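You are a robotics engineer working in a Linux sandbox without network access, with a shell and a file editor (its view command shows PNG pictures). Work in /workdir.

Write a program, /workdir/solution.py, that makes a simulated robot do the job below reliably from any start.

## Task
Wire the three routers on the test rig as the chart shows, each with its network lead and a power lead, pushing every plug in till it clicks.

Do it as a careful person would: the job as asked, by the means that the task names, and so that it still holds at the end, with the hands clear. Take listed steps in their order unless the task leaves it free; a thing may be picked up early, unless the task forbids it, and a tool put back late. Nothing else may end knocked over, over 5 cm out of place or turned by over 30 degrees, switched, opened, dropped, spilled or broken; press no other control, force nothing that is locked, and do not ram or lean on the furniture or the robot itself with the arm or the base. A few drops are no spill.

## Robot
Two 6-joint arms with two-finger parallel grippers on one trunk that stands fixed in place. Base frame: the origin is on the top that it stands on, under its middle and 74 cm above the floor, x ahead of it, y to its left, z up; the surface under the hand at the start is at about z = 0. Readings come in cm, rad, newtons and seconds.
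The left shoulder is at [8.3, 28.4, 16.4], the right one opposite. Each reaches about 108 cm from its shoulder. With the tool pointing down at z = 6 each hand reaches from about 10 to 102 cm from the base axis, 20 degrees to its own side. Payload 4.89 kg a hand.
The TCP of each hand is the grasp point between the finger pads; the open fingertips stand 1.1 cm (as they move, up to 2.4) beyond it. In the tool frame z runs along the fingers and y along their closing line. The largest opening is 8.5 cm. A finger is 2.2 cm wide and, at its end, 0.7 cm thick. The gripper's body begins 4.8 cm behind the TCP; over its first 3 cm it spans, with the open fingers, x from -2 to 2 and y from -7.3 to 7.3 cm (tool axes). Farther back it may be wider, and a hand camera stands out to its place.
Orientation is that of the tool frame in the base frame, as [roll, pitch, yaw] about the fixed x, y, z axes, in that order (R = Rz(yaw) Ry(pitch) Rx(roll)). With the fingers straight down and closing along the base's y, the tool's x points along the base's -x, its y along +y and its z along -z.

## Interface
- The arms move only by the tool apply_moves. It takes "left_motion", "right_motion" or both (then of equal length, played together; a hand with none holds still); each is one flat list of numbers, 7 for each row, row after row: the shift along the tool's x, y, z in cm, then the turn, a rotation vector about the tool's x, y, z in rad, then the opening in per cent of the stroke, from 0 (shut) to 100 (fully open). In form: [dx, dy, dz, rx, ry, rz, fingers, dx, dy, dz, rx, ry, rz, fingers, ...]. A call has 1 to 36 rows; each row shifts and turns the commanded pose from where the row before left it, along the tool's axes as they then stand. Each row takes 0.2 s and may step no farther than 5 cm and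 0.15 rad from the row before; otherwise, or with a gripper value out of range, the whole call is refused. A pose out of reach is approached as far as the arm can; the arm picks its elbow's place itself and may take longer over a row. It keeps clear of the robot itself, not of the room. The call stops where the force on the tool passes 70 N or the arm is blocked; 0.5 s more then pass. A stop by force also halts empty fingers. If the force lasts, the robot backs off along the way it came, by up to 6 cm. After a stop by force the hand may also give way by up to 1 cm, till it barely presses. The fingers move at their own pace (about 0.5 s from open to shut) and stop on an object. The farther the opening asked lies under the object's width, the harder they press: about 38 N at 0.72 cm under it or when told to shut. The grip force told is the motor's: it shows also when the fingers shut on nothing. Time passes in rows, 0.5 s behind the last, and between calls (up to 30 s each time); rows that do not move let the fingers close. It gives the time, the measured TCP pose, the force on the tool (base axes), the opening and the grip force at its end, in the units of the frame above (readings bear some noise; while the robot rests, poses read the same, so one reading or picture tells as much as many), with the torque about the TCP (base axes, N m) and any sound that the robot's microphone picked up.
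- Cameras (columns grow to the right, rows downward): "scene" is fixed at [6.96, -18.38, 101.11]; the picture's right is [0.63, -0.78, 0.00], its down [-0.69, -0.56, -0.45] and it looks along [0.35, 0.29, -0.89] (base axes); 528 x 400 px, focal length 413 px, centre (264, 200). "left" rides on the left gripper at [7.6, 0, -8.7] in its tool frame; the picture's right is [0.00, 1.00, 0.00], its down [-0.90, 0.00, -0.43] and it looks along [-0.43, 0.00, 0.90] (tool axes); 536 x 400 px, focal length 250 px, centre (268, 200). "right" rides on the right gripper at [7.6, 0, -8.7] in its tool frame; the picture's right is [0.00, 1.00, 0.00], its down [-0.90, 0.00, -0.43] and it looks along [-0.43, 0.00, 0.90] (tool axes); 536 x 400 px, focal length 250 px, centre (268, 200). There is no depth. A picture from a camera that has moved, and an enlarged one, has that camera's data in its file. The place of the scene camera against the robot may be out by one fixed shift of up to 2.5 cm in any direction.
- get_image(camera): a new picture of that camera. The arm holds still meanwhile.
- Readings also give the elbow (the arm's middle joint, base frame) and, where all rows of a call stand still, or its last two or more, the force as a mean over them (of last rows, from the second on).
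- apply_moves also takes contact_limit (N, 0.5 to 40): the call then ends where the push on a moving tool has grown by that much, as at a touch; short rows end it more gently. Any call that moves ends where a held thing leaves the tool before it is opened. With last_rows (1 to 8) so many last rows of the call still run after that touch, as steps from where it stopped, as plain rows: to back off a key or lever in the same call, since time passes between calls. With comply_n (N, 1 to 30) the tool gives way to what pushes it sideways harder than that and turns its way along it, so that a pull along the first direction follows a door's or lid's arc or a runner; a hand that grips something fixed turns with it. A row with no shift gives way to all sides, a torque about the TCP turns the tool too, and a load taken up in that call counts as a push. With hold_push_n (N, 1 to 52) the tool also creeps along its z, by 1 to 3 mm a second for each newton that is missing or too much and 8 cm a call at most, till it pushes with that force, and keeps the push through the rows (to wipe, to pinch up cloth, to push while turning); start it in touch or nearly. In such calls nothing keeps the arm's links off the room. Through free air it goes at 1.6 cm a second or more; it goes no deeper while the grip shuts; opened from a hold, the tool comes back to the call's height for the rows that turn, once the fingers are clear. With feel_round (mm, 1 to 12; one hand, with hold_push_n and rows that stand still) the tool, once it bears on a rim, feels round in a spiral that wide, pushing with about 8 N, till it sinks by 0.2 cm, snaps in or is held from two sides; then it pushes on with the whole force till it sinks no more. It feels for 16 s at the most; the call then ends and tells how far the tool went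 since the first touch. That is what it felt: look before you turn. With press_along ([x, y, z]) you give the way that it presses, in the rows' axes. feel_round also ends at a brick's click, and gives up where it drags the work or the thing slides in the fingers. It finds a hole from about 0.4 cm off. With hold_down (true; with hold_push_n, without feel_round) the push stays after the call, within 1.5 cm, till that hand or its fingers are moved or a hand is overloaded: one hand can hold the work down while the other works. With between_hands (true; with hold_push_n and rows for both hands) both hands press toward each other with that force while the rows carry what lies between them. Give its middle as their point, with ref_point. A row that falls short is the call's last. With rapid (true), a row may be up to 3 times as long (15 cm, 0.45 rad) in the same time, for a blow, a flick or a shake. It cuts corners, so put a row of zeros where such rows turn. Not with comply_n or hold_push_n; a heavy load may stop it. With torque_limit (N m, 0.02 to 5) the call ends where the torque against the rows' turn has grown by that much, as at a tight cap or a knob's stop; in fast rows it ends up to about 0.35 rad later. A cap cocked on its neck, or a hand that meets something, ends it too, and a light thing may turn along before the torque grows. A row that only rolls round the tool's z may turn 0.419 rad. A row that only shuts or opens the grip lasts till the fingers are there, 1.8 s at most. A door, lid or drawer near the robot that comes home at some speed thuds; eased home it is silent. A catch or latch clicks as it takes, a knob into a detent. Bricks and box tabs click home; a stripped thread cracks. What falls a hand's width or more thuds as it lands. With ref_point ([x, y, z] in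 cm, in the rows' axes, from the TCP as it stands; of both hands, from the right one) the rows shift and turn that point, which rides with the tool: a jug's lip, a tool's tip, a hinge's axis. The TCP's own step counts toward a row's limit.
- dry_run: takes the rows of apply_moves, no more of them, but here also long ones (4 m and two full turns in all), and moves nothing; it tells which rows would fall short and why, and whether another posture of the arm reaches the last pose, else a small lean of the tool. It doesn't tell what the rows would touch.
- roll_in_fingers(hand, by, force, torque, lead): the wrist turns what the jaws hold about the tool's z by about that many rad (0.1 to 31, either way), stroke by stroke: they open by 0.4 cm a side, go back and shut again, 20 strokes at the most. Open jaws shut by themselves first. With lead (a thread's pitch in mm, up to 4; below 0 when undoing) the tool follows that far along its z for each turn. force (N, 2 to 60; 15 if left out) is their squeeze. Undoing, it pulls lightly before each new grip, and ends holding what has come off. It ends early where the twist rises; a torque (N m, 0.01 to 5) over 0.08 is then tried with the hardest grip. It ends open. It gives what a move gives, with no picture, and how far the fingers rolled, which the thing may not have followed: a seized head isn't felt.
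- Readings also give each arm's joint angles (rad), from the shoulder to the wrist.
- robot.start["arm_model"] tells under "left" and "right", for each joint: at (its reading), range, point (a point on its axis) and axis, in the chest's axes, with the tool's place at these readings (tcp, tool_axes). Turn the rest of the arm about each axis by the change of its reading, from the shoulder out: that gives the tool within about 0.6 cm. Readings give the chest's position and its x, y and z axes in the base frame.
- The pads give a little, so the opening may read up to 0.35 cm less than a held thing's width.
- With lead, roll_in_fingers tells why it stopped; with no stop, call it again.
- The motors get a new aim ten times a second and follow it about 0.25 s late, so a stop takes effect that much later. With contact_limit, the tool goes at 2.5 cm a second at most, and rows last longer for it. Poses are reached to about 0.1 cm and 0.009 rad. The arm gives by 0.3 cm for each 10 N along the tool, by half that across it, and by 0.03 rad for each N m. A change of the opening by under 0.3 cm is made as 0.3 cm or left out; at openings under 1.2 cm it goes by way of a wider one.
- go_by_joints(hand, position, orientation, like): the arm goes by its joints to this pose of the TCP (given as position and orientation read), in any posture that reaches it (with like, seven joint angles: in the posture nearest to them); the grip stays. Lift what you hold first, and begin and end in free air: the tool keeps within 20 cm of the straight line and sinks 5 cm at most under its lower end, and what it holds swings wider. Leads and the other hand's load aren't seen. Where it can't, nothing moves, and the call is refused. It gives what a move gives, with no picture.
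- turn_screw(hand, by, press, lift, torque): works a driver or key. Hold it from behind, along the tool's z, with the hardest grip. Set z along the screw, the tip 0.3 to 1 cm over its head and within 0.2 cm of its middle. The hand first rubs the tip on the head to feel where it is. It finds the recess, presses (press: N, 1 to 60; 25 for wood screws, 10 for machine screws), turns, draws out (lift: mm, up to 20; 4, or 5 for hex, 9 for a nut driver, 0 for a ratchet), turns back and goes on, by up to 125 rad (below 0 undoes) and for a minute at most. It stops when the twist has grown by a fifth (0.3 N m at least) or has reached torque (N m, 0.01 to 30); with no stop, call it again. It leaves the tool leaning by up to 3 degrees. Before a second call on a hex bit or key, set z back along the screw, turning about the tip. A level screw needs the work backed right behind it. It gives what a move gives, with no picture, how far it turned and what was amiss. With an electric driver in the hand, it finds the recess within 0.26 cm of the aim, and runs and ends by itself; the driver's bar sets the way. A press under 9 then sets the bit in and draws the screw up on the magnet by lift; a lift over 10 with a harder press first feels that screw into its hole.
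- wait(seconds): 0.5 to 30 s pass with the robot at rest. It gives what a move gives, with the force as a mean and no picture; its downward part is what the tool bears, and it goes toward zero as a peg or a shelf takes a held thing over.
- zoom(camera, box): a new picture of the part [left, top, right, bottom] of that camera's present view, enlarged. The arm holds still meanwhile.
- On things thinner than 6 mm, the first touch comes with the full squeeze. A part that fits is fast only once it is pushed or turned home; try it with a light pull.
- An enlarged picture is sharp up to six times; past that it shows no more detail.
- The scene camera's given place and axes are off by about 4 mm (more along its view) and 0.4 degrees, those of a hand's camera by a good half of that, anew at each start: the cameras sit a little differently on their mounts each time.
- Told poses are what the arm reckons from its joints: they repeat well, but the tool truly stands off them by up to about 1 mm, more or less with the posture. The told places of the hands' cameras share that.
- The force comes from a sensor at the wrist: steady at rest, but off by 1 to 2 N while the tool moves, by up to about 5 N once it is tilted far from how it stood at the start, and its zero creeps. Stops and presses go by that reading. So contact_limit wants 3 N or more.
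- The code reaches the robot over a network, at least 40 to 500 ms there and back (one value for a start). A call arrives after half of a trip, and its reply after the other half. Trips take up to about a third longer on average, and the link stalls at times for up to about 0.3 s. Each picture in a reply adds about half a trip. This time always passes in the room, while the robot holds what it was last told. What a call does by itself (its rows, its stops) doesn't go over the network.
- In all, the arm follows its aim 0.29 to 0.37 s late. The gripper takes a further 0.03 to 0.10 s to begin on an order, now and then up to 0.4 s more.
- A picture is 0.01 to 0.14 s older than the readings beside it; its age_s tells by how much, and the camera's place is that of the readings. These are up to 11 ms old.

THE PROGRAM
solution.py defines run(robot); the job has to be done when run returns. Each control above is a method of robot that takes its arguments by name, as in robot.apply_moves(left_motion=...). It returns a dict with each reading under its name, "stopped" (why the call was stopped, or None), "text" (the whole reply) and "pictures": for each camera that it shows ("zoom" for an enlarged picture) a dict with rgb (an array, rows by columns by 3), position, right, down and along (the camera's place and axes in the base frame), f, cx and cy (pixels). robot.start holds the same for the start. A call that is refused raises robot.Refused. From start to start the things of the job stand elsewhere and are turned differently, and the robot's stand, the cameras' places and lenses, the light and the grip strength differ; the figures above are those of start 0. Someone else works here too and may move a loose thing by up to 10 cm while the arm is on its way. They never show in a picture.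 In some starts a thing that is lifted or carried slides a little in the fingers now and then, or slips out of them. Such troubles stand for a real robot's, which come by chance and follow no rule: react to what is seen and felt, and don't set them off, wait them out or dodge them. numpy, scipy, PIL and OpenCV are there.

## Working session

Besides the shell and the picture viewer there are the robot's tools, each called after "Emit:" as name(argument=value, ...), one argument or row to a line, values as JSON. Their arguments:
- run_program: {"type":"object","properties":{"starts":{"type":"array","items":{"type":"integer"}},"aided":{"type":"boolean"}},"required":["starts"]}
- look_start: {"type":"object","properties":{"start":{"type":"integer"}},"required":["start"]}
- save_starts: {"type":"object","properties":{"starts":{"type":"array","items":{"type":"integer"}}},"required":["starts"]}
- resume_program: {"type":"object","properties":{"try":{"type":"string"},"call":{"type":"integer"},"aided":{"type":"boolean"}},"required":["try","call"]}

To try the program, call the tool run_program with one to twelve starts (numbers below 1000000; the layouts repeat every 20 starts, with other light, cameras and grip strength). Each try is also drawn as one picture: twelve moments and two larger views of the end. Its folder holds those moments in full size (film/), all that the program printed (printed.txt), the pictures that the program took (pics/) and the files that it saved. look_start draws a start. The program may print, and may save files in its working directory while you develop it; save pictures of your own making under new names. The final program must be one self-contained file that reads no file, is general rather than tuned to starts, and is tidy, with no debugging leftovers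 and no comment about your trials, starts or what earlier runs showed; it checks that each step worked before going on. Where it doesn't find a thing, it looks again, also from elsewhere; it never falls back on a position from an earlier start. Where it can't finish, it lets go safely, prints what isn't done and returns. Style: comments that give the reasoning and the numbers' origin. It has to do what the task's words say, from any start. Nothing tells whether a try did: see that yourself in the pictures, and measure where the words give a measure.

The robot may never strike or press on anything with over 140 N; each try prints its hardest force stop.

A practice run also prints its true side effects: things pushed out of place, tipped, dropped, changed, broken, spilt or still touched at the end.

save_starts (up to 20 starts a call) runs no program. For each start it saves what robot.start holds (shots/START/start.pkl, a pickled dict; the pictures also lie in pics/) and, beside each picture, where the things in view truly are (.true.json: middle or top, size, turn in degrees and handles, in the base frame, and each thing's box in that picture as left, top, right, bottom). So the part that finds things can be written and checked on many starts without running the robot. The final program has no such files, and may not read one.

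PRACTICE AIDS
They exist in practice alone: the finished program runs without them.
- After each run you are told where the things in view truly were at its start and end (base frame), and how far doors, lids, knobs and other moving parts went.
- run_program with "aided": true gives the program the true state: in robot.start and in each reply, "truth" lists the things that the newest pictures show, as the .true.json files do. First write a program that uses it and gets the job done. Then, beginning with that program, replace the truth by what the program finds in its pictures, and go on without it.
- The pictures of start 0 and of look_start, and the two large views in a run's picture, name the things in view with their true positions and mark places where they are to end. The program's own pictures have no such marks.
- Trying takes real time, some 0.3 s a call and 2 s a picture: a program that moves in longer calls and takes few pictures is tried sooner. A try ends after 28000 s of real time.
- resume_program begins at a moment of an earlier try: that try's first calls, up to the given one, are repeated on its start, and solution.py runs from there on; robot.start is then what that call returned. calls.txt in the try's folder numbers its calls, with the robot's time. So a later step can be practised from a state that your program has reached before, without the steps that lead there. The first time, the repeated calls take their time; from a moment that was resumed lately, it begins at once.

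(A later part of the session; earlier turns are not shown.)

View /workdir/view/b.png

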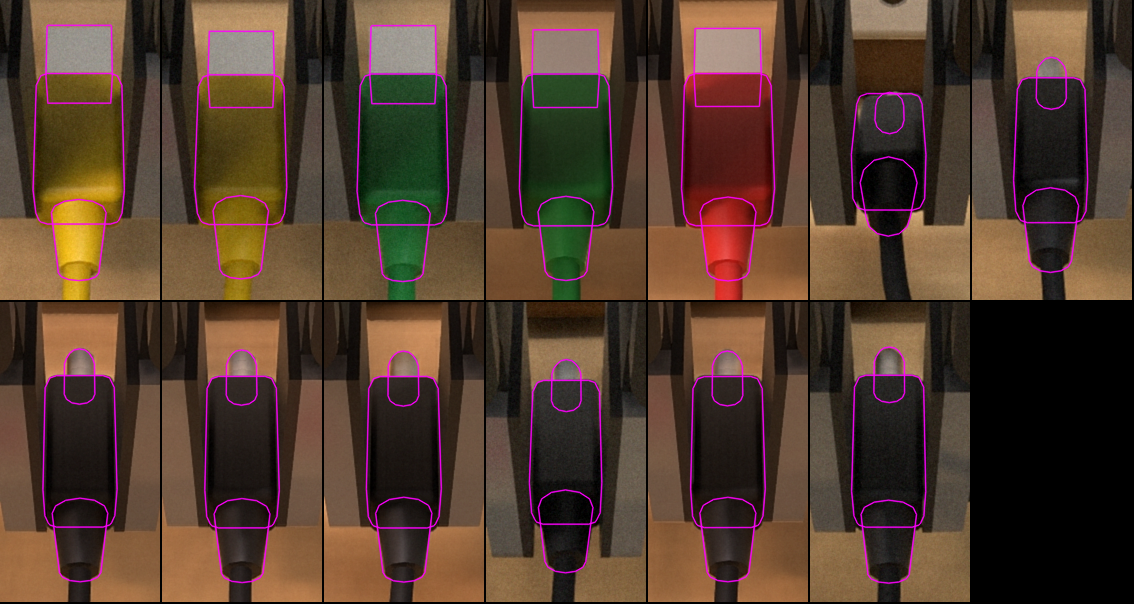

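```bash
cd /workdir && cat src/a_base.py
```

```text
"""Wire the three routers on the test rig: six leads, twelve plugs, one plug at a time.

Lengths are in cm, angles in rad, forces in N. All looking is done with the hand cameras.
"""
import itertools
from dataclasses import dataclass

import cv2
import numpy as np
from numpy.lib.stride_tricks import sliding_window_view
from scipy.optimize import least_squares, linear_sum_assignment, minimize
from scipy.spatial.transform import Rotation

# ---------------------------------------------------------------- the rig and the leads
# The rig's own frame: the origin lies on the table under the middle of the row of boxes,
# x goes into their fronts, y runs along them to the left. Sizes are measured on the rig.
BOARD_TOP = 1.4
BOARD_DEPTH, BOARD_HALF_LENGTH = 24.2, 38.0     # the part in front of the boxes
SOCKET_HEIGHT = 4.8
SOCKETS = {
    "white LAN1": 35.55, "white LAN2": 32.85, "white WAN": 29.75, "white 12V": 25.25,
    "switch 1": 18.65, "switch 2": 15.85, "switch 3": 13.05, "switch 4": 10.25,
    "black LAN1": 4.55, "black LAN2": 1.85, "black WAN": -1.25, "black 12V": -5.75,
    "supply A": -12.35, "supply B": -15.55, "supply C": -18.75,
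    "cream LAN1": -24.45, "cream LAN2": -27.15, "cream WAN": -30.25, "cream 12V": -34.75,
}
POWER_SOCKETS = [name for name in SOCKETS if "12V" in name or "supply" in name]
NETWORK_SOCKETS = [name for name in SOCKETS if name not in POWER_SOCKETS]

# The chart: "Yellow 1, green 2, red 3: to the blue WAN ports. Black leads, 12 V: A to white,
# B to black, C to cream." Each row: colour, cord length, left socket, right socket.
CHART = [
    ("yellow", 30.0, "white WAN", "switch 1"),
    ("green", 33.0, "switch 2", "black WAN"),
    ("red", 55.0, "switch 3", "cream WAN"),
    ("black", 48.0, "white 12V", "supply A"),
    ("black", 48.0, "black 12V", "supply B"),
    ("black", 48.0, "supply C", "cream 12V"),
]

# ---------------------------------------------------------------- poses
DOWN = np.diag([-1.0, 1.0, -1.0])   # fingers down; the camera rides on the robot's side of them
UP = np.array([0.0, 0.0, 1.0])


def turned(yaw, pitch=0.0, roll=0.0):
    """Axes whose x heads along yaw and points upward by pitch."""
    return Rotation.from_euler("ZYX", [yaw, -pitch, roll]).as_matrix()


def heading(yaw):
    return np.array([np.cos(yaw), np.sin(yaw), 0.0])


def wrapped(angle):
    return (angle + np.pi) % (2 * np.pi) - np.pi


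@dataclass
class Pose:
    """Place and turn of a plug (x toward its tip), of the rig, or of a hand.

    For a hand, x points away from its camera and z toward its wrist, so it holds a level plug
    upright when both have the same yaw, and a positive pitch leans the wrist back.
    """
    at: np.ndarray
    yaw: float = 0.0
    pitch: float = 0.0
    roll: float = 0.0

    @classmethod
    def of(cls, at, axes):
        yaw, dip, roll = Rotation.from_matrix(axes).as_euler("ZYX")
        return cls(np.asarray(at, float), yaw, -dip, roll)

    @property
    def axes(self):
        return turned(self.yaw, self.pitch, self.roll)

    def world(self, points):
        return self.at + np.asarray(points, float) @ self.axes.T

    def local(self, points):
        return (np.asarray(points, float) - self.at) @ self.axes

    def shifted(self, by):
        return Pose(self.at + by, self.yaw, self.pitch, self.roll)

    def __mul__(self, inner):
        return Pose.of(self.world(inner.at), self.axes @ inner.axes)

    def inverse(self):
        return Pose.of(-self.at @ self.axes, self.axes.T)


# ---------------------------------------------------------------- pictures
FINGER_TIP = 2.4            # beyond the TCP, at the small openings used on plugs
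FINGER_HALF_WIDTH = 1.1


class View:
    """A hand camera's picture, with the hand's pose and the correction of its mount."""

    def __init__(self, picture, hand_pose, opening, mount):
        self.rgb = np.asarray(picture["rgb"], np.float32)
        self.f = picture["f"]
        self.centre = np.array([picture["cx"], picture["cy"]], float)
        self.told_at = np.array(picture["position"], float)
        self.told_axes = np.column_stack([picture[k] for k in ("right", "down", "along")])
        self.hand_pose, self.opening = hand_pose, opening
        self.remount(mount)

    def remount(self, mount):
        self.at = self.told_at + self.told_axes @ mount[:3]
        self.axes = self.told_axes @ Rotation.from_rotvec(mount[3:]).as_matrix()

    def project(self, points):
        seen = (np.asarray(points, float) - self.at) @ self.axes
        return self.centre + self.f * seen[..., :2] / np.maximum(seen[..., 2:], 0.1)

    def sample(self, points, image=None):
        """The picture's colours (or another image's values) at a grid of points in space."""
        pixels = (self.project(points) - 0.5).astype(np.float32)
        return cv2.remap(self.rgb if image is None else image, pixels[..., 0], pixels[..., 1],
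                         cv2.INTER_LINEAR, borderMode=cv2.BORDER_REPLICATE)

    def shows(self, points):
        """Which points lie in the picture and are not hidden by the hand's own gripper."""
        pixels = self.project(points)
        inside = np.all((pixels > 1) & (pixels < np.array(self.rgb.shape[1::-1]) - 1), axis=-1)
        eye = self.hand_pose.local(self.at)
        sight = self.hand_pose.local(points) - eye
        # The line of sight where it passes the fingers' near edge.
        passing = eye + sight * ((-FINGER_HALF_WIDTH - eye[0]) / np.maximum(sight[..., :1], 1e-3))
        above_tip = passing[..., 2] + FINGER_TIP + 0.1
        aside = np.abs(passing[..., 1]) - self.opening / 2
        # It may still meet a pad's face farther on, where it has spread by up to a third.
        spread = np.abs(passing[..., 1]) * np.clip(above_tip / 9.0, 0, 0.34)
        on_finger = (above_tip > 0) & (aside + spread > -0.05) & (aside < 1.5 + above_tip)
        return inside & ~on_finger & (above_tip < 6.0)


def grid(origin, first, second, shape, step):
    """Points of a plane: rows run along first, columns along second, from origin."""
    rows, columns = np.meshgrid(np.arange(shape[0]), np.arange(shape[1]), indexing="ij")
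    return origin + step * (rows[..., None] * first + columns[..., None] * second)


def blurred(image, sigma):
    return cv2.GaussianBlur(image, (0, 0), sigma)


def tint(rgb, colour):
    """How strongly each pixel shows a colour, as a share of its brightness."""
    r, g, b = np.moveaxis(rgb, -1, 0)
    excess = {"red": r - 2 * g + np.minimum(b, g),
              "green": g - np.maximum(r, b),
              "yellow": np.minimum(r, g) - b - 0.5 * np.abs(r - g),
              "blue": b - r}[colour]
    return excess / (rgb.max(axis=-1) + 15.0)


# ---------------------------------------------------------------- hands
STROKE = 8.5
ROW_SHIFT, ROW_TURN, MOST_ROWS = 4.0, 0.14, 36      # a little under the interface's limits


class Hand:
    """One arm. Moves are reckoned from the measured pose, so errors never add up."""

    def __init__(self, robot, side):
        self.robot, self.side = robot, side
        self.sign = 1 if side == "left" else -1
        first_joint = robot.start["arm_model"][side]["point"][0]
        self.base = (np.array(robot.start["chest position"]) + first_joint) * [1, 1, 0]
        self.mount = np.zeros(6)
        self.opening = STROKE
        self.snapped = False
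        self.note(robot.start)

    def note(self, reply):
        axes = Rotation.from_euler("xyz", reply[self.side + "_orientation"]).as_matrix()
        self.pose = Pose.of(reply[self.side + "_position"], axes @ DOWN)
        self.width = reply[self.side + "_gripper_width"]
        self.force = np.array(reply[self.side + "_contact_force"], float)
        self.stopped = reply["stopped"]
        self.snapped |= any("snap" in line or "click" in line
                            for line in reply["text"].splitlines() if line.startswith("heard"))

    def rows(self, path, shift=ROW_SHIFT, turn=ROW_TURN):
        """Rows along straight lines through the poses; yaw never wraps, so no wrist winds up."""
        rows, now = [], self.pose
        for goal in path:
            start = now
            swing = np.array([goal.yaw - start.yaw, goal.pitch - start.pitch,
                              goal.roll - start.roll])
            count = int(np.ceil(max(np.linalg.norm(goal.at - start.at) / shift,
                                    np.abs(swing).sum() / turn, 1)))
            for share in np.arange(1, count + 1) / count:
                step = Pose(start.at + share * (goal.at - start.at),
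                            *(np.array([start.yaw, start.pitch, start.roll]) + share * swing))
                tool = now.axes @ DOWN
                spin = Rotation.from_matrix(tool.T @ step.axes @ DOWN).as_rotvec()
                rows.append([*((step.at - now.at) @ tool), *spin, 100 * self.opening / STROKE])
                now = step
        return rows

    def still(self, count=1):
        return [[0.0] * 6 + [100 * self.opening / STROKE]] * count

    def play(self, rows, **options):
        """Run the rows; True if nothing stopped them."""
        for first in range(0, len(rows), MOST_ROWS):
            motion = [float(v) for row in rows[first:first + MOST_ROWS] for v in row]
            self.note(self.robot.apply_moves(**{self.side + "_motion": motion}, **options))
            if self.stopped:
                return False
        return True

    def move(self, *path, shift=ROW_SHIFT, **options):
        """Go through the poses; True if the hand got there. The still row lets it settle."""
        done = self.play(self.rows(path, shift) + self.still(), **options)
        return done and np.linalg.norm(self.pose.at - path[-1].at) < 1.0

    def reaches(self, *path):
        motion = [float(v) for row in self.rows(path, 15.0, 0.6)[:MOST_ROWS] for v in row]
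        try:
            reply = self.robot.dry_run(**{self.side + "_motion": motion})
        except self.robot.Refused:
            return False
        return "fall short" not in reply["text"]

    def open_to(self, opening):
        self.opening = opening
        return self.play(self.still(3))

    def look(self, at=None, zoom=1.0):
        """A picture; enlarged around a point in space if one is given."""
        if at is None:
            picture = self.robot.get_image(camera=self.side)["pictures"][self.side]
        else:
            picture = self.robot.zoom(camera=self.side, box=self.box(at, zoom))["pictures"]["zoom"]
        return View(picture, self.pose, self.width, self.mount)

    def box(self, at, zoom):
        # The camera keeps its place on the hand, so the picture at the start stands for any.
        start = self.robot.start
        axes = Rotation.from_euler("xyz", start[self.side + "_orientation"]).as_matrix()
        then = Pose.of(start[self.side + "_position"], axes @ DOWN)
        view = View(start["pictures"][self.side], then, STROKE, self.mount)
        whole = np.array(view.rgb.shape[1::-1])
        size = np.round(whole / zoom)
        corner = np.clip(np.round(view.project(then.world(self.pose.local(at))) - size / 2),
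                         0, whole - size)
        return [int(v) for v in (*corner, *(corner + size))]


# ---------------------------------------------------------------- finding the rig
def socket_at(rig, name):
    return rig.world([0.0, SOCKETS[name], SOCKET_HEIGHT])


def rough_rig(views):
    """Match the routers' blue and yellow frames, as a pattern, in the plane of the sockets.

    Returns the best pose and how many routers show there.
    """
    step, shape = 0.2, (300, 800)
    points = grid(np.array([15.0, -80.0, SOCKET_HEIGHT]), heading(0), heading(np.pi / 2),
                  shape, step)
    spots = {}
    for colour in ("blue", "yellow"):
        seen = []
        for view in views:
            flat = view.sample(points, tint(view.rgb, colour))
            seen.append((blurred(flat, 0.6 / step) - blurred(flat, 2.0 / step))
                        * view.shows(points))
        # A frame stands out from its surroundings by 0.1 or more.
        spots[colour] = np.clip(np.max(seen, axis=0) / 0.1, 0, None).astype(np.float32)

    def frame(name, yaw):
        y = SOCKETS[name] / step
        offset = np.float32([[1, 0, y * np.cos(yaw)], [0, 1, -y * np.sin(yaw)]])
        return cv2.warpAffine(spots["blue" if "WAN" in name else "yellow"], offset, shape[::-1],
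                              flags=cv2.WARP_INVERSE_MAP | cv2.INTER_LINEAR)

    best = (-1.0, None, 0)
    for yaw in np.radians(np.arange(-30, 30.1, 1.0)):
        routers = np.array([np.cbrt(frame(box + " WAN", yaw) * frame(box + " LAN1", yaw)
                                    * frame(box + " LAN2", yaw))
                            for box in ("white", "black", "cream")])
        score = routers.sum(axis=0)
        i, j = np.unravel_index(score.argmax(), shape)
        if score[i, j] > best[0]:
            best = (score[i, j], Pose(points[i, j] * [1, 1, 0], yaw),
                    int((routers[:, i, j] > 0.4).sum()))
    return best[1:]


def socket_pixel(view, rig, name, reach):
    """Where an empty socket shows, within reach of its expected place; None if it is unclear.

    A socket looks the same when turned half round, whatever its colours and the light, so
    its middle is the point about which the straightened picture best matches itself.
    """
    step = 0.04
    half = np.array([0.55, 0.55] if name in POWER_SOCKETS else [0.65, 0.85])
    window, span = np.round(half / step).astype(int), int(round(reach / step))
    across = rig.axes[:, 1]
    middle = socket_at(rig, name)
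    corner = middle - step * ((window[0] + span) * UP + (window[1] + span) * across)
    if not view.shows(middle + np.outer([-0.7, 0, 0.7], half[1] * across)).all():
        return None
    patch = np.sqrt(view.sample(grid(corner, UP, across, 2 * (window + span) + 1, step)))
    tiles = sliding_window_view(blurred(patch, 1.0) - blurred(patch, 5.0), 2 * window + 1,
                                axis=(0, 1))
    match = np.einsum("ijckl,ijckl->ij", tiles, tiles[..., ::-1, ::-1])
    plausible = np.ones(match.shape, bool)
    if name in NETWORK_SOCKETS:     # a dark hole with a lighter frame on all four sides
        shade = sliding_window_view(blurred(patch.max(axis=-1), 2.0), 2 * window + 1)
        rows, columns = window
        plausible = (shade[..., [0, -1, rows, rows], [columns, columns, 0, -1]].min(axis=-1)
                     > 1.04 * shade[..., rows, columns])
    i, j = np.unravel_index((match * plausible).argmax(), match.shape)
    if (min(i, j) == 0 or max(i, j) == 2 * span or match[i, j] < 0.5 * (tiles[i, j] ** 2).sum()
            or match[i, j] < match[i - 1:i + 2, j - 1:j + 2].max()):
        return None

    def summit(before, top, after):
        return (before - after) / (2 * (before + after - 2 * top))

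    rise = i - span + summit(*match[i - 1:i + 2, j])
    side = j - span + summit(*match[i, j - 1:j + 2])
    return view.project(middle + step * (rise * UP + side * across))


def fit_rig(views, rig, names, reach, mount=None):
    """The rig's pose from the sockets seen; with a mount given, that is refined along with it.

    Returns the pose, the mount and how many sightings agree with them.
    """
    sightings = [(view, name, pixel) for view in views for name in names
                 if np.linalg.norm(socket_at(rig, name) - view.at) < 36.0   # too small beyond
                 for pixel in [socket_pixel(view, rig, name, reach)] if pixel is not None]
    if not sightings:
        return rig, mount, 0
    # What is known beforehand: the rig within about 1 cm, a mount as the interface says.
    start = np.r_[rig.at[:2], rig.yaw, [] if mount is None else np.zeros(6)]
    spread = np.r_[1.0, 1.0, 0.02, [0.25] * 3, [0.005] * 3][:len(start)]

    def misses(x):
        if mount is not None:
            for view in views:
                view.remount(x[3:])
        pose = Pose(np.r_[x[:2], 0.0], x[2])
        off = np.ravel([(view.project(socket_at(pose, name)) - pixel) / view.f
                        for view, name, pixel in sightings]) / 0.002    # about half a pixel
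        return np.r_[off / (1 + off ** 2) ** 0.25, (x - start) / spread]    # strays count less

    x = least_squares(misses, start, x_scale=spread).x
    agreeing = (np.abs(misses(x)[:2 * len(sightings)]).reshape(-1, 2).max(axis=1) < 1.5).sum()
    return Pose(np.r_[x[:2], 0.0], x[2]), (None if mount is None else x[3:]), int(agreeing)
```

```bash
cd /workdir && cat src/b_leads.py
```

```text
# ---------------------------------------------------------------- finding plugs and cords
COLOURS = ("yellow", "green", "red", "black")
PLUG_HEIGHT, BODY_HALF_LENGTH, RELIEF_END, CORD_RADIUS = 1.2, 1.25, 2.35, 0.22
LYING_HEIGHT = BOARD_TOP + PLUG_HEIGHT / 2


def ring(x, half_width, half_height):
    around = np.arange(12) * np.pi / 6
    return np.column_stack([np.full(12, x), half_width * np.cos(around),
                            half_height * np.sin(around)])


def corners(xs, half_width, half_height):
    return np.array(list(itertools.product(xs, (-half_width, half_width),
                                           (-half_height, half_height))))


class Kind:
    """A plug's measures and the points that span its three parts, about its body's middle."""

    def __init__(self, width, tip, nose):
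        self.width, self.tip, self.nose = width, tip, nose
        edge = 0.2      # radius of the body's edges
        ball = np.array([d for d in itertools.product((-1, 0, 1), repeat=3) if any(d)], float)
        ball *= edge / np.linalg.norm(ball, axis=1, keepdims=True)
        core = corners((edge - BODY_HALF_LENGTH, BODY_HALF_LENGTH - edge), width / 2 - edge,
                       PLUG_HEIGHT / 2 - edge)
        self.body = (core[:, None] + ball).reshape(-1, 3)
        self.relief = np.vstack([ring(-BODY_HALF_LENGTH, 0.46, 0.46), ring(-RELIEF_END, 0.33, 0.33)])


NETWORK = Kind(1.5, 2.55, np.vstack([corners((1.25, 2.35), 0.585, 0.4),
                                     corners((2.55,), 0.585, 0.2)]))
POWER = Kind(1.2, 2.2, np.vstack([ring(1.25, 0.275, 0.275), ring(1.95, 0.275, 0.275),
                                  ring(2.12, 0.2, 0.2), ring(2.2, 0.08, 0.08)]))


def kind_of(colour):
    return POWER if colour == "black" else NETWORK


def likeness(view, rig, close=False, dimmest=0.35):
    """For each lead's colour and for metal: how much each pixel looks like it, 0 to 1.

    All is judged against the bare board and the pixel's surroundings, as light and colour
    cast vary. Surroundings count as at least dimmest times as vivid as the board.
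    """
    rgb = blurred(view.rgb, 0.7)
    spots = grid(rig.world([-BOARD_DEPTH, -BOARD_HALF_LENGTH, BOARD_TOP]), *rig.axes.T[:2],
                 (96, 304), 0.25)
    bare = view.sample(spots, rgb)[view.shows(spots)]
    wood = np.median(bare if len(bare) > 20 else rgb.reshape(-1, 3), axis=0)
    per_cm = view.f / (view.at[2] - BOARD_TOP)
    wide = np.ones((2 * int(1.7 * per_cm) + 1,) * 2, np.uint8)      # wider than any plug

    def vividness(c):
        return 3 * c.max(axis=-1) - 2 * c.min(axis=-1)

    def saturation(c):
        return 1 - c.min(axis=-1) / (c.max(axis=-1) + 1)

    margins = {"metal": (0.55 - saturation(rgb) / saturation(wood)) / 0.3}
    # Black plastic is dim and, even where it glints, grey; wood in shadow keeps its colour.
    around = cv2.morphologyEx(blurred(vividness(rgb), 1.5), cv2.MORPH_CLOSE, wide)
    around = np.clip(around / vividness(wood), dimmest, 1.1) * vividness(wood)
    margins["black"] = (0.62 - vividness(rgb) / around) / 0.4
    for colour, gap in (("yellow", 0.12), ("green", 0.3), ("red", 0.22)):
        shown = tint(rgb, colour)       # gap: half of what a plug in glare has over wood
        around = np.maximum(cv2.morphologyEx(blurred(shown, 1.5), cv2.MORPH_OPEN, wide),
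                            tint(wood, colour))
        gap = np.maximum(gap - 0.45 * (around - tint(wood, colour)), 0.11)  # the table is greenish
        margins[colour] = (shown - around - gap) / gap
    maps = {name: np.clip(0.5 + m, 0, 1).astype(np.float32) for name, m in margins.items()}
    # Green blurred into wood passes for yellow, and any lead in deep shade for black.
    maps["yellow"] *= 1 - cv2.dilate(maps["green"], np.ones((5, 5), np.uint8))
    maps["black"] *= 1 - np.max([maps[c] for c in COLOURS[:3]], axis=0) * (saturation(rgb) > 0.45)
    if close:   # near by, the shade beside a plug shows, and need not be taken for it
        maps["black"] *= np.maximum(maps["metal"], np.clip(2 * margins["black"] - 1, 0, 1))
    return maps


def outline(view, points):
    return cv2.convexHull(np.round(16 * (view.project(points) - 0.5)).astype(np.int32))


def paint(image, hull, value):
    cv2.fillConvexPoly(image, hull, value, shift=4)


def seated_pose(rig, name):
    return rig * Pose(np.array([-BODY_HALF_LENGTH, SOCKETS[name], SOCKET_HEIGHT]))


class Plan:
    """The board and the table round it from above, as one map for each colour of lead."""
    STEP, SHAPE, CORNER = 0.15, (253, 774), np.array([-38.0, -58.0, LYING_HEIGHT - 0.1])

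    def __init__(self, views, rig, fixtures):
        """fixtures: sets of points whose hulls are to be left out, as they are no loose leads."""
        self.rig = rig
        points = grid(rig.world(self.CORNER), *rig.axes.T[:2], self.SHAPE, self.STEP)
        sums = {colour: np.zeros(self.SHAPE) for colour in COLOURS}
        weights = np.full(self.SHAPE, 1e-9)
        for view in views:
            loose = np.ones(view.rgb.shape[:2], np.float32)
            for fixture in fixtures:
                paint(loose, outline(view, fixture), 0)
            weight = view.shows(points) * (40 / np.linalg.norm(points - view.at, axis=-1)) ** 12
            maps = likeness(view, rig)
            for colour in COLOURS:
                sums[colour] += weight * view.sample(points, maps[colour] * loose)
            weights += weight
        before_boxes = rig.local(points)[..., 0] < -0.5
        self.maps = {c: (sums[c] / weights * before_boxes).astype(np.float32) for c in COLOURS}

    def read(self, image, points):
        """A map's values at points given in the base frame."""
        cells = ((self.rig.local(points) - self.CORNER) / self.STEP).astype(np.float32)
        flat = cells.reshape(-1, cells.shape[-2], 3)
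        return cv2.remap(image, flat[..., 1], flat[..., 0], cv2.INTER_LINEAR).reshape(cells.shape[:-1])

    def clutter(self, points):
        return self.read(np.max(list(self.maps.values()), axis=0), points)

    def plugs(self, colour):
        """(score, pose) of what looks like a loose plug of this colour, the best first."""
        image, half = self.maps[colour], kind_of(colour).width / 2

        def patch(xs, ys):
            return np.array([(x, y, 0) for x in xs for y in ys], float)

        along, both = np.linspace(-1, 1, 5), np.array([-1, 1])
        nose_end = 2.6 if colour == "black" else 1.8    # a barrel may look black itself
        parts = [(1.0, patch(along, np.linspace(0.2 - half, half - 0.2, 4))),       # body
                 (0.4, patch((-1.5, -1.9, -2.3, -2.8, -3.3), (0,))),                # relief, cord
                 (-0.5, patch(along, both * (half + 0.45))),                        # beside it
                 (-0.2, patch((1.8, 2.2, -2.1, -2.6), both * (half + 0.05))),       # shoulders
                 (-0.4, patch(nose_end + np.array([0, 0.4, 0.8]), (-0.15, 0.15)))]  # no cord ahead
        thick = blurred(image, 0.45 / self.STEP)
        peaks = ((thick > 0.5) & (thick == cv2.dilate(thick, np.ones((5, 5), np.uint8)))
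                 & (blurred(image, 1.6 / self.STEP) < 0.6))
        yaws = np.arange(72) * np.pi / 36
        turns = np.array([turned(yaw) for yaw in yaws])
        offsets = patch(np.arange(-0.9, 1, 0.15), np.arange(-0.9, 1, 0.15))
        found = []
        for cell in np.argwhere(peaks):
            middles = self.rig.world(self.CORNER + self.STEP * np.r_[cell, 0]) + offsets
            means = [self.read(image, middles[:, None, None] + points @ turns.transpose(0, 2, 1)
                               ).mean(axis=-1) for _, points in parts]
            score = sum(w * m for (w, _), m in zip(parts, means)) - 2 * np.maximum(0.75 - means[0], 0)
            i, j = np.unravel_index(score.argmax(), score.shape)
            found.append((float(score[i, j]), Pose(middles[i] + 0.1 * UP, wrapped(yaws[j]))))
        kept = []
        for score, pose in sorted(found, key=lambda item: -item[0]):
            if score > 0.55 and all(np.linalg.norm(pose.at - p.at) > 1.1 and
                                    np.linalg.norm(p.local(pose.at) / [2.4, 0.9, 9]) > 1
                                    for _, p in kept):
                kept.append((score, pose))
        return kept

    def trace(self, colour, plug, length):
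        """The cord behind a plug: points 0.7 cm apart, and how plainly each one shows.

        Many paths are grown at once and the best kept; a cord cannot bend sharply, which
        carries a path straight over a crossing.
        """
        step, bends = 0.7, np.linspace(-0.3, 0.3, 9)
        # Only what is thin counts, and a faint cord as much as a plain one.
        image = cv2.morphologyEx(blurred(self.maps[colour], 0.1 / self.STEP), cv2.MORPH_TOPHAT,
                                 cv2.getStructuringElement(cv2.MORPH_ELLIPSE, (9, 9)))
        image = 0.75 * np.minimum(image / 0.15, 1) + 0.25 * image
        paths = plug.world([[[-RELIEF_END, y, 0]] for y in (-0.2, 0, 0.2)])
        yaws, scores = np.full(3, plug.yaw + np.pi), np.zeros(3)
        for _ in range(int(length / step)):
            yaw = yaws[:, None] + bends
            way = step * np.stack([np.cos(yaw), np.sin(yaw), 0 * yaw], axis=-1)
            ends = paths[:, -1:] + way
            shown = (self.read(image, ends) + self.read(image, ends - way / 2)) / 2
            score = scores[:, None] + shown - 2 * np.maximum(0.5 - shown, 0) - 4 * bends ** 2
            order = np.argsort(-score, axis=None)
            state = np.column_stack([ends[..., :2].reshape(-1, 2) / 0.25, yaw.ravel() / 0.12])
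            order = order[np.sort(np.unique(np.round(state[order]), axis=0, return_index=True)[1])]
            parent, bend = np.unravel_index(order[:200], score.shape)
            paths = np.concatenate([paths[parent], ends[parent, bend][:, None]], axis=1)
            yaws, scores = yaw[parent, bend], score[parent, bend]
        return paths[0], self.read(image, paths[:1])[0]


class Silhouette:
    """How well a plug in some pose would fit one close picture, by its colour and its edges."""

    def __init__(self, view, rig, colour, near, dimmest=0.35):
        self.view, self.kind = view, kind_of(colour)
        distance = (near.at - view.at) @ view.axes[:, 2]
        self.pixel = distance / view.f
        rows, columns = np.indices(view.rgb.shape[:2])
        rays = np.dstack([(columns + 0.5 - view.centre[0]) / view.f,
                          (rows + 0.5 - view.centre[1]) / view.f, np.ones(rows.shape)])
        self.shown = view.shows(view.at + distance * rays @ view.axes.T).astype(np.float32)
        self.plastic = (2 * likeness(view, rig, True, dimmest)[colour] - 1) * self.shown
        sigma = 0.05 / self.pixel
        soft = blurred(np.sqrt(view.rgb), sigma)
        # Scaled so that a sharp edge reads as its step in brightness.
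        self.slopes = [2.5 * sigma * np.gradient(soft, axis=axis) for axis in (1, 0)]

    def parts(self, pose):
        """The outlines of nose, body and relief, and a picture with 1, 2 and 3 on them."""
        hulls = [outline(self.view, pose.world(part))
                 for part in (self.kind.nose, self.kind.body, self.kind.relief)]
        labels = np.zeros(self.plastic.shape, np.uint8)
        for label, hull in enumerate(hulls, 1):
            paint(labels, hull, label)
        return hulls, labels

    def edges(self, hull, labels, hidden_by):
        """Length of this outline that lies on edges of the picture, less the length that does not."""
        loop = np.vstack([hull[:, 0], hull[:1, 0]]) / 16.0
        sides = np.diff(loop, axis=0)
        reach = np.r_[0, np.cumsum(np.hypot(*sides.T))]
        stations = (np.arange(60) + 0.5) * reach[-1] / 60
        side = np.searchsorted(reach, stations) - 1
        along = sides[side] / np.hypot(*sides[side].T)[:, None]
        points = loop[side] + along * (stations - reach[side])[:, None]
        outward = along[:, ::-1] * [1, -1]
        outside = (points + 3 * outward).astype(np.float32)[None]
        free = ~np.isin(cv2.remap(labels, outside, None, cv2.INTER_NEAREST)[0], hidden_by)
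        free &= cv2.remap(self.shown, outside, None, cv2.INTER_NEAREST)[0] > 0
        at = points.astype(np.float32)[None]
        step = np.abs(sum(cv2.remap(slope, at, None, cv2.INTER_LINEAR)[0] * outward[:, [k]]
                          for k, slope in enumerate(self.slopes))).max(axis=1)
        return (step / (step + 2.0) - 0.2)[free].sum() * self.pixel * reach[-1] / 60

    def score(self, pose):
        hulls, labels = self.parts(pose)
        plastic = cv2.compare(labels, 1, cv2.CMP_GT)
        area = cv2.mean(self.plastic, plastic)[0] * cv2.countNonZero(plastic) * self.pixel ** 2
        return 0.6 * area + sum(self.edges(hull, labels, hidden_by)
                                for hull, hidden_by in zip(hulls, ((2, 3), (3,), (2,))))

    def share(self, pose):
        """The share of the plastic in view that has the right colour."""
        plastic = self.parts(pose)[1] > 1
        return 0.5 + 0.5 * self.plastic[plastic].sum() / (self.shown[plastic].sum() + 1)


def climb(score, start, steps, halvings=3):
    """The nearest maximum of score, by trying each step both ways and halving them."""
    best, top = np.array(start, float), score(start)
    for scale in 0.5 ** np.arange(halvings + 1):
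        moved = True
        while moved:
            moved = False
            for step in (*steps, *(-np.array(steps))):
                tried = best + scale * np.array(step)
                value = score(tried)
                if value > top + 1e-4:
                    best, top, moved = tried, value, True
    return best, top


def lying_pose(silhouettes, guess):
    """A loose plug's pose. From two sides its height and slope show too; it mostly lies flat."""
    sight = guess.local(silhouettes[0].view.at)
    steps = [[0.3, 0, 0, 0, 0], [0, 0.2, 0, 0, 0], [0, 0, 0.3, 0, 0], [0, 0, 0, 0.12, 0],
             [0, 0, 0, 0, 0.12], [*(0.4 * sight / sight[2]), 0, 0]]

    def pose(x):
        return Pose(guess.world(x[:3]), guess.yaw + x[3], guess.pitch + x[4])

    def score(x):
        plug = pose(x)
        return (sum(s.score(plug) for s in silhouettes)
                - 0.15 * abs(plug.at[2] - LYING_HEIGHT) - 0.4 * abs(plug.pitch))

    # Edges guide only from near by, so the start is the best of a coarse net.
    starts = [[x, y, 0, 0, 0] for x in np.arange(-0.9, 1, 0.15) for y in (-0.3, -0.15, 0, 0.15, 0.3)]
    best, top = climb(score, max(starts, key=score), steps)
    return pose(best), top


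def held_pose(silhouette, expected, tip_ahead=None):
    """A held plug's pose in the hand's frame.

    The pads keep it in line sideways. The picture tells little along the line of sight, so
    there the plug is taken to have slid lengthwise, unless a touch has told how far ahead its
    tip is.
    """
    hand = silhouette.view.hand_pose
    sight = expected.local(hand.local(silhouette.view.at))
    tip = [silhouette.kind.tip, 0, 0]

    def pose(x):
        return Pose(expected.world(x[:3]), 0.0, expected.pitch + x[3])

    def score(x):
        doubt = 0.05 * abs(x[0]) + 0.25 * abs(x[2]) + 0.4 * abs(x[3])
        if tip_ahead is not None:
            doubt += 2 * abs(expected.local(pose(x).world(tip))[0] - tip_ahead)
        return silhouette.score(hand * pose(x)) - doubt

    steps = [[0.3, 0, 0, 0], [0, 0.15, 0, 0], [0, 0, 0.25, 0], [0, 0, 0, 0.15],
             [*(0.3 * sight / sight[2]), 0], [0, 0, -0.15 * tip[0], 0.15]]
    tries = [climb(score, max(([x, 0, 0, pitch] for x in np.arange(-1.5, 1.1, 0.1)), key=score), steps)
             for pitch in (0, -0.2, 0.2, -0.45, 0.45)]
    return pose(max(tries, key=lambda item: item[1])[0])
```

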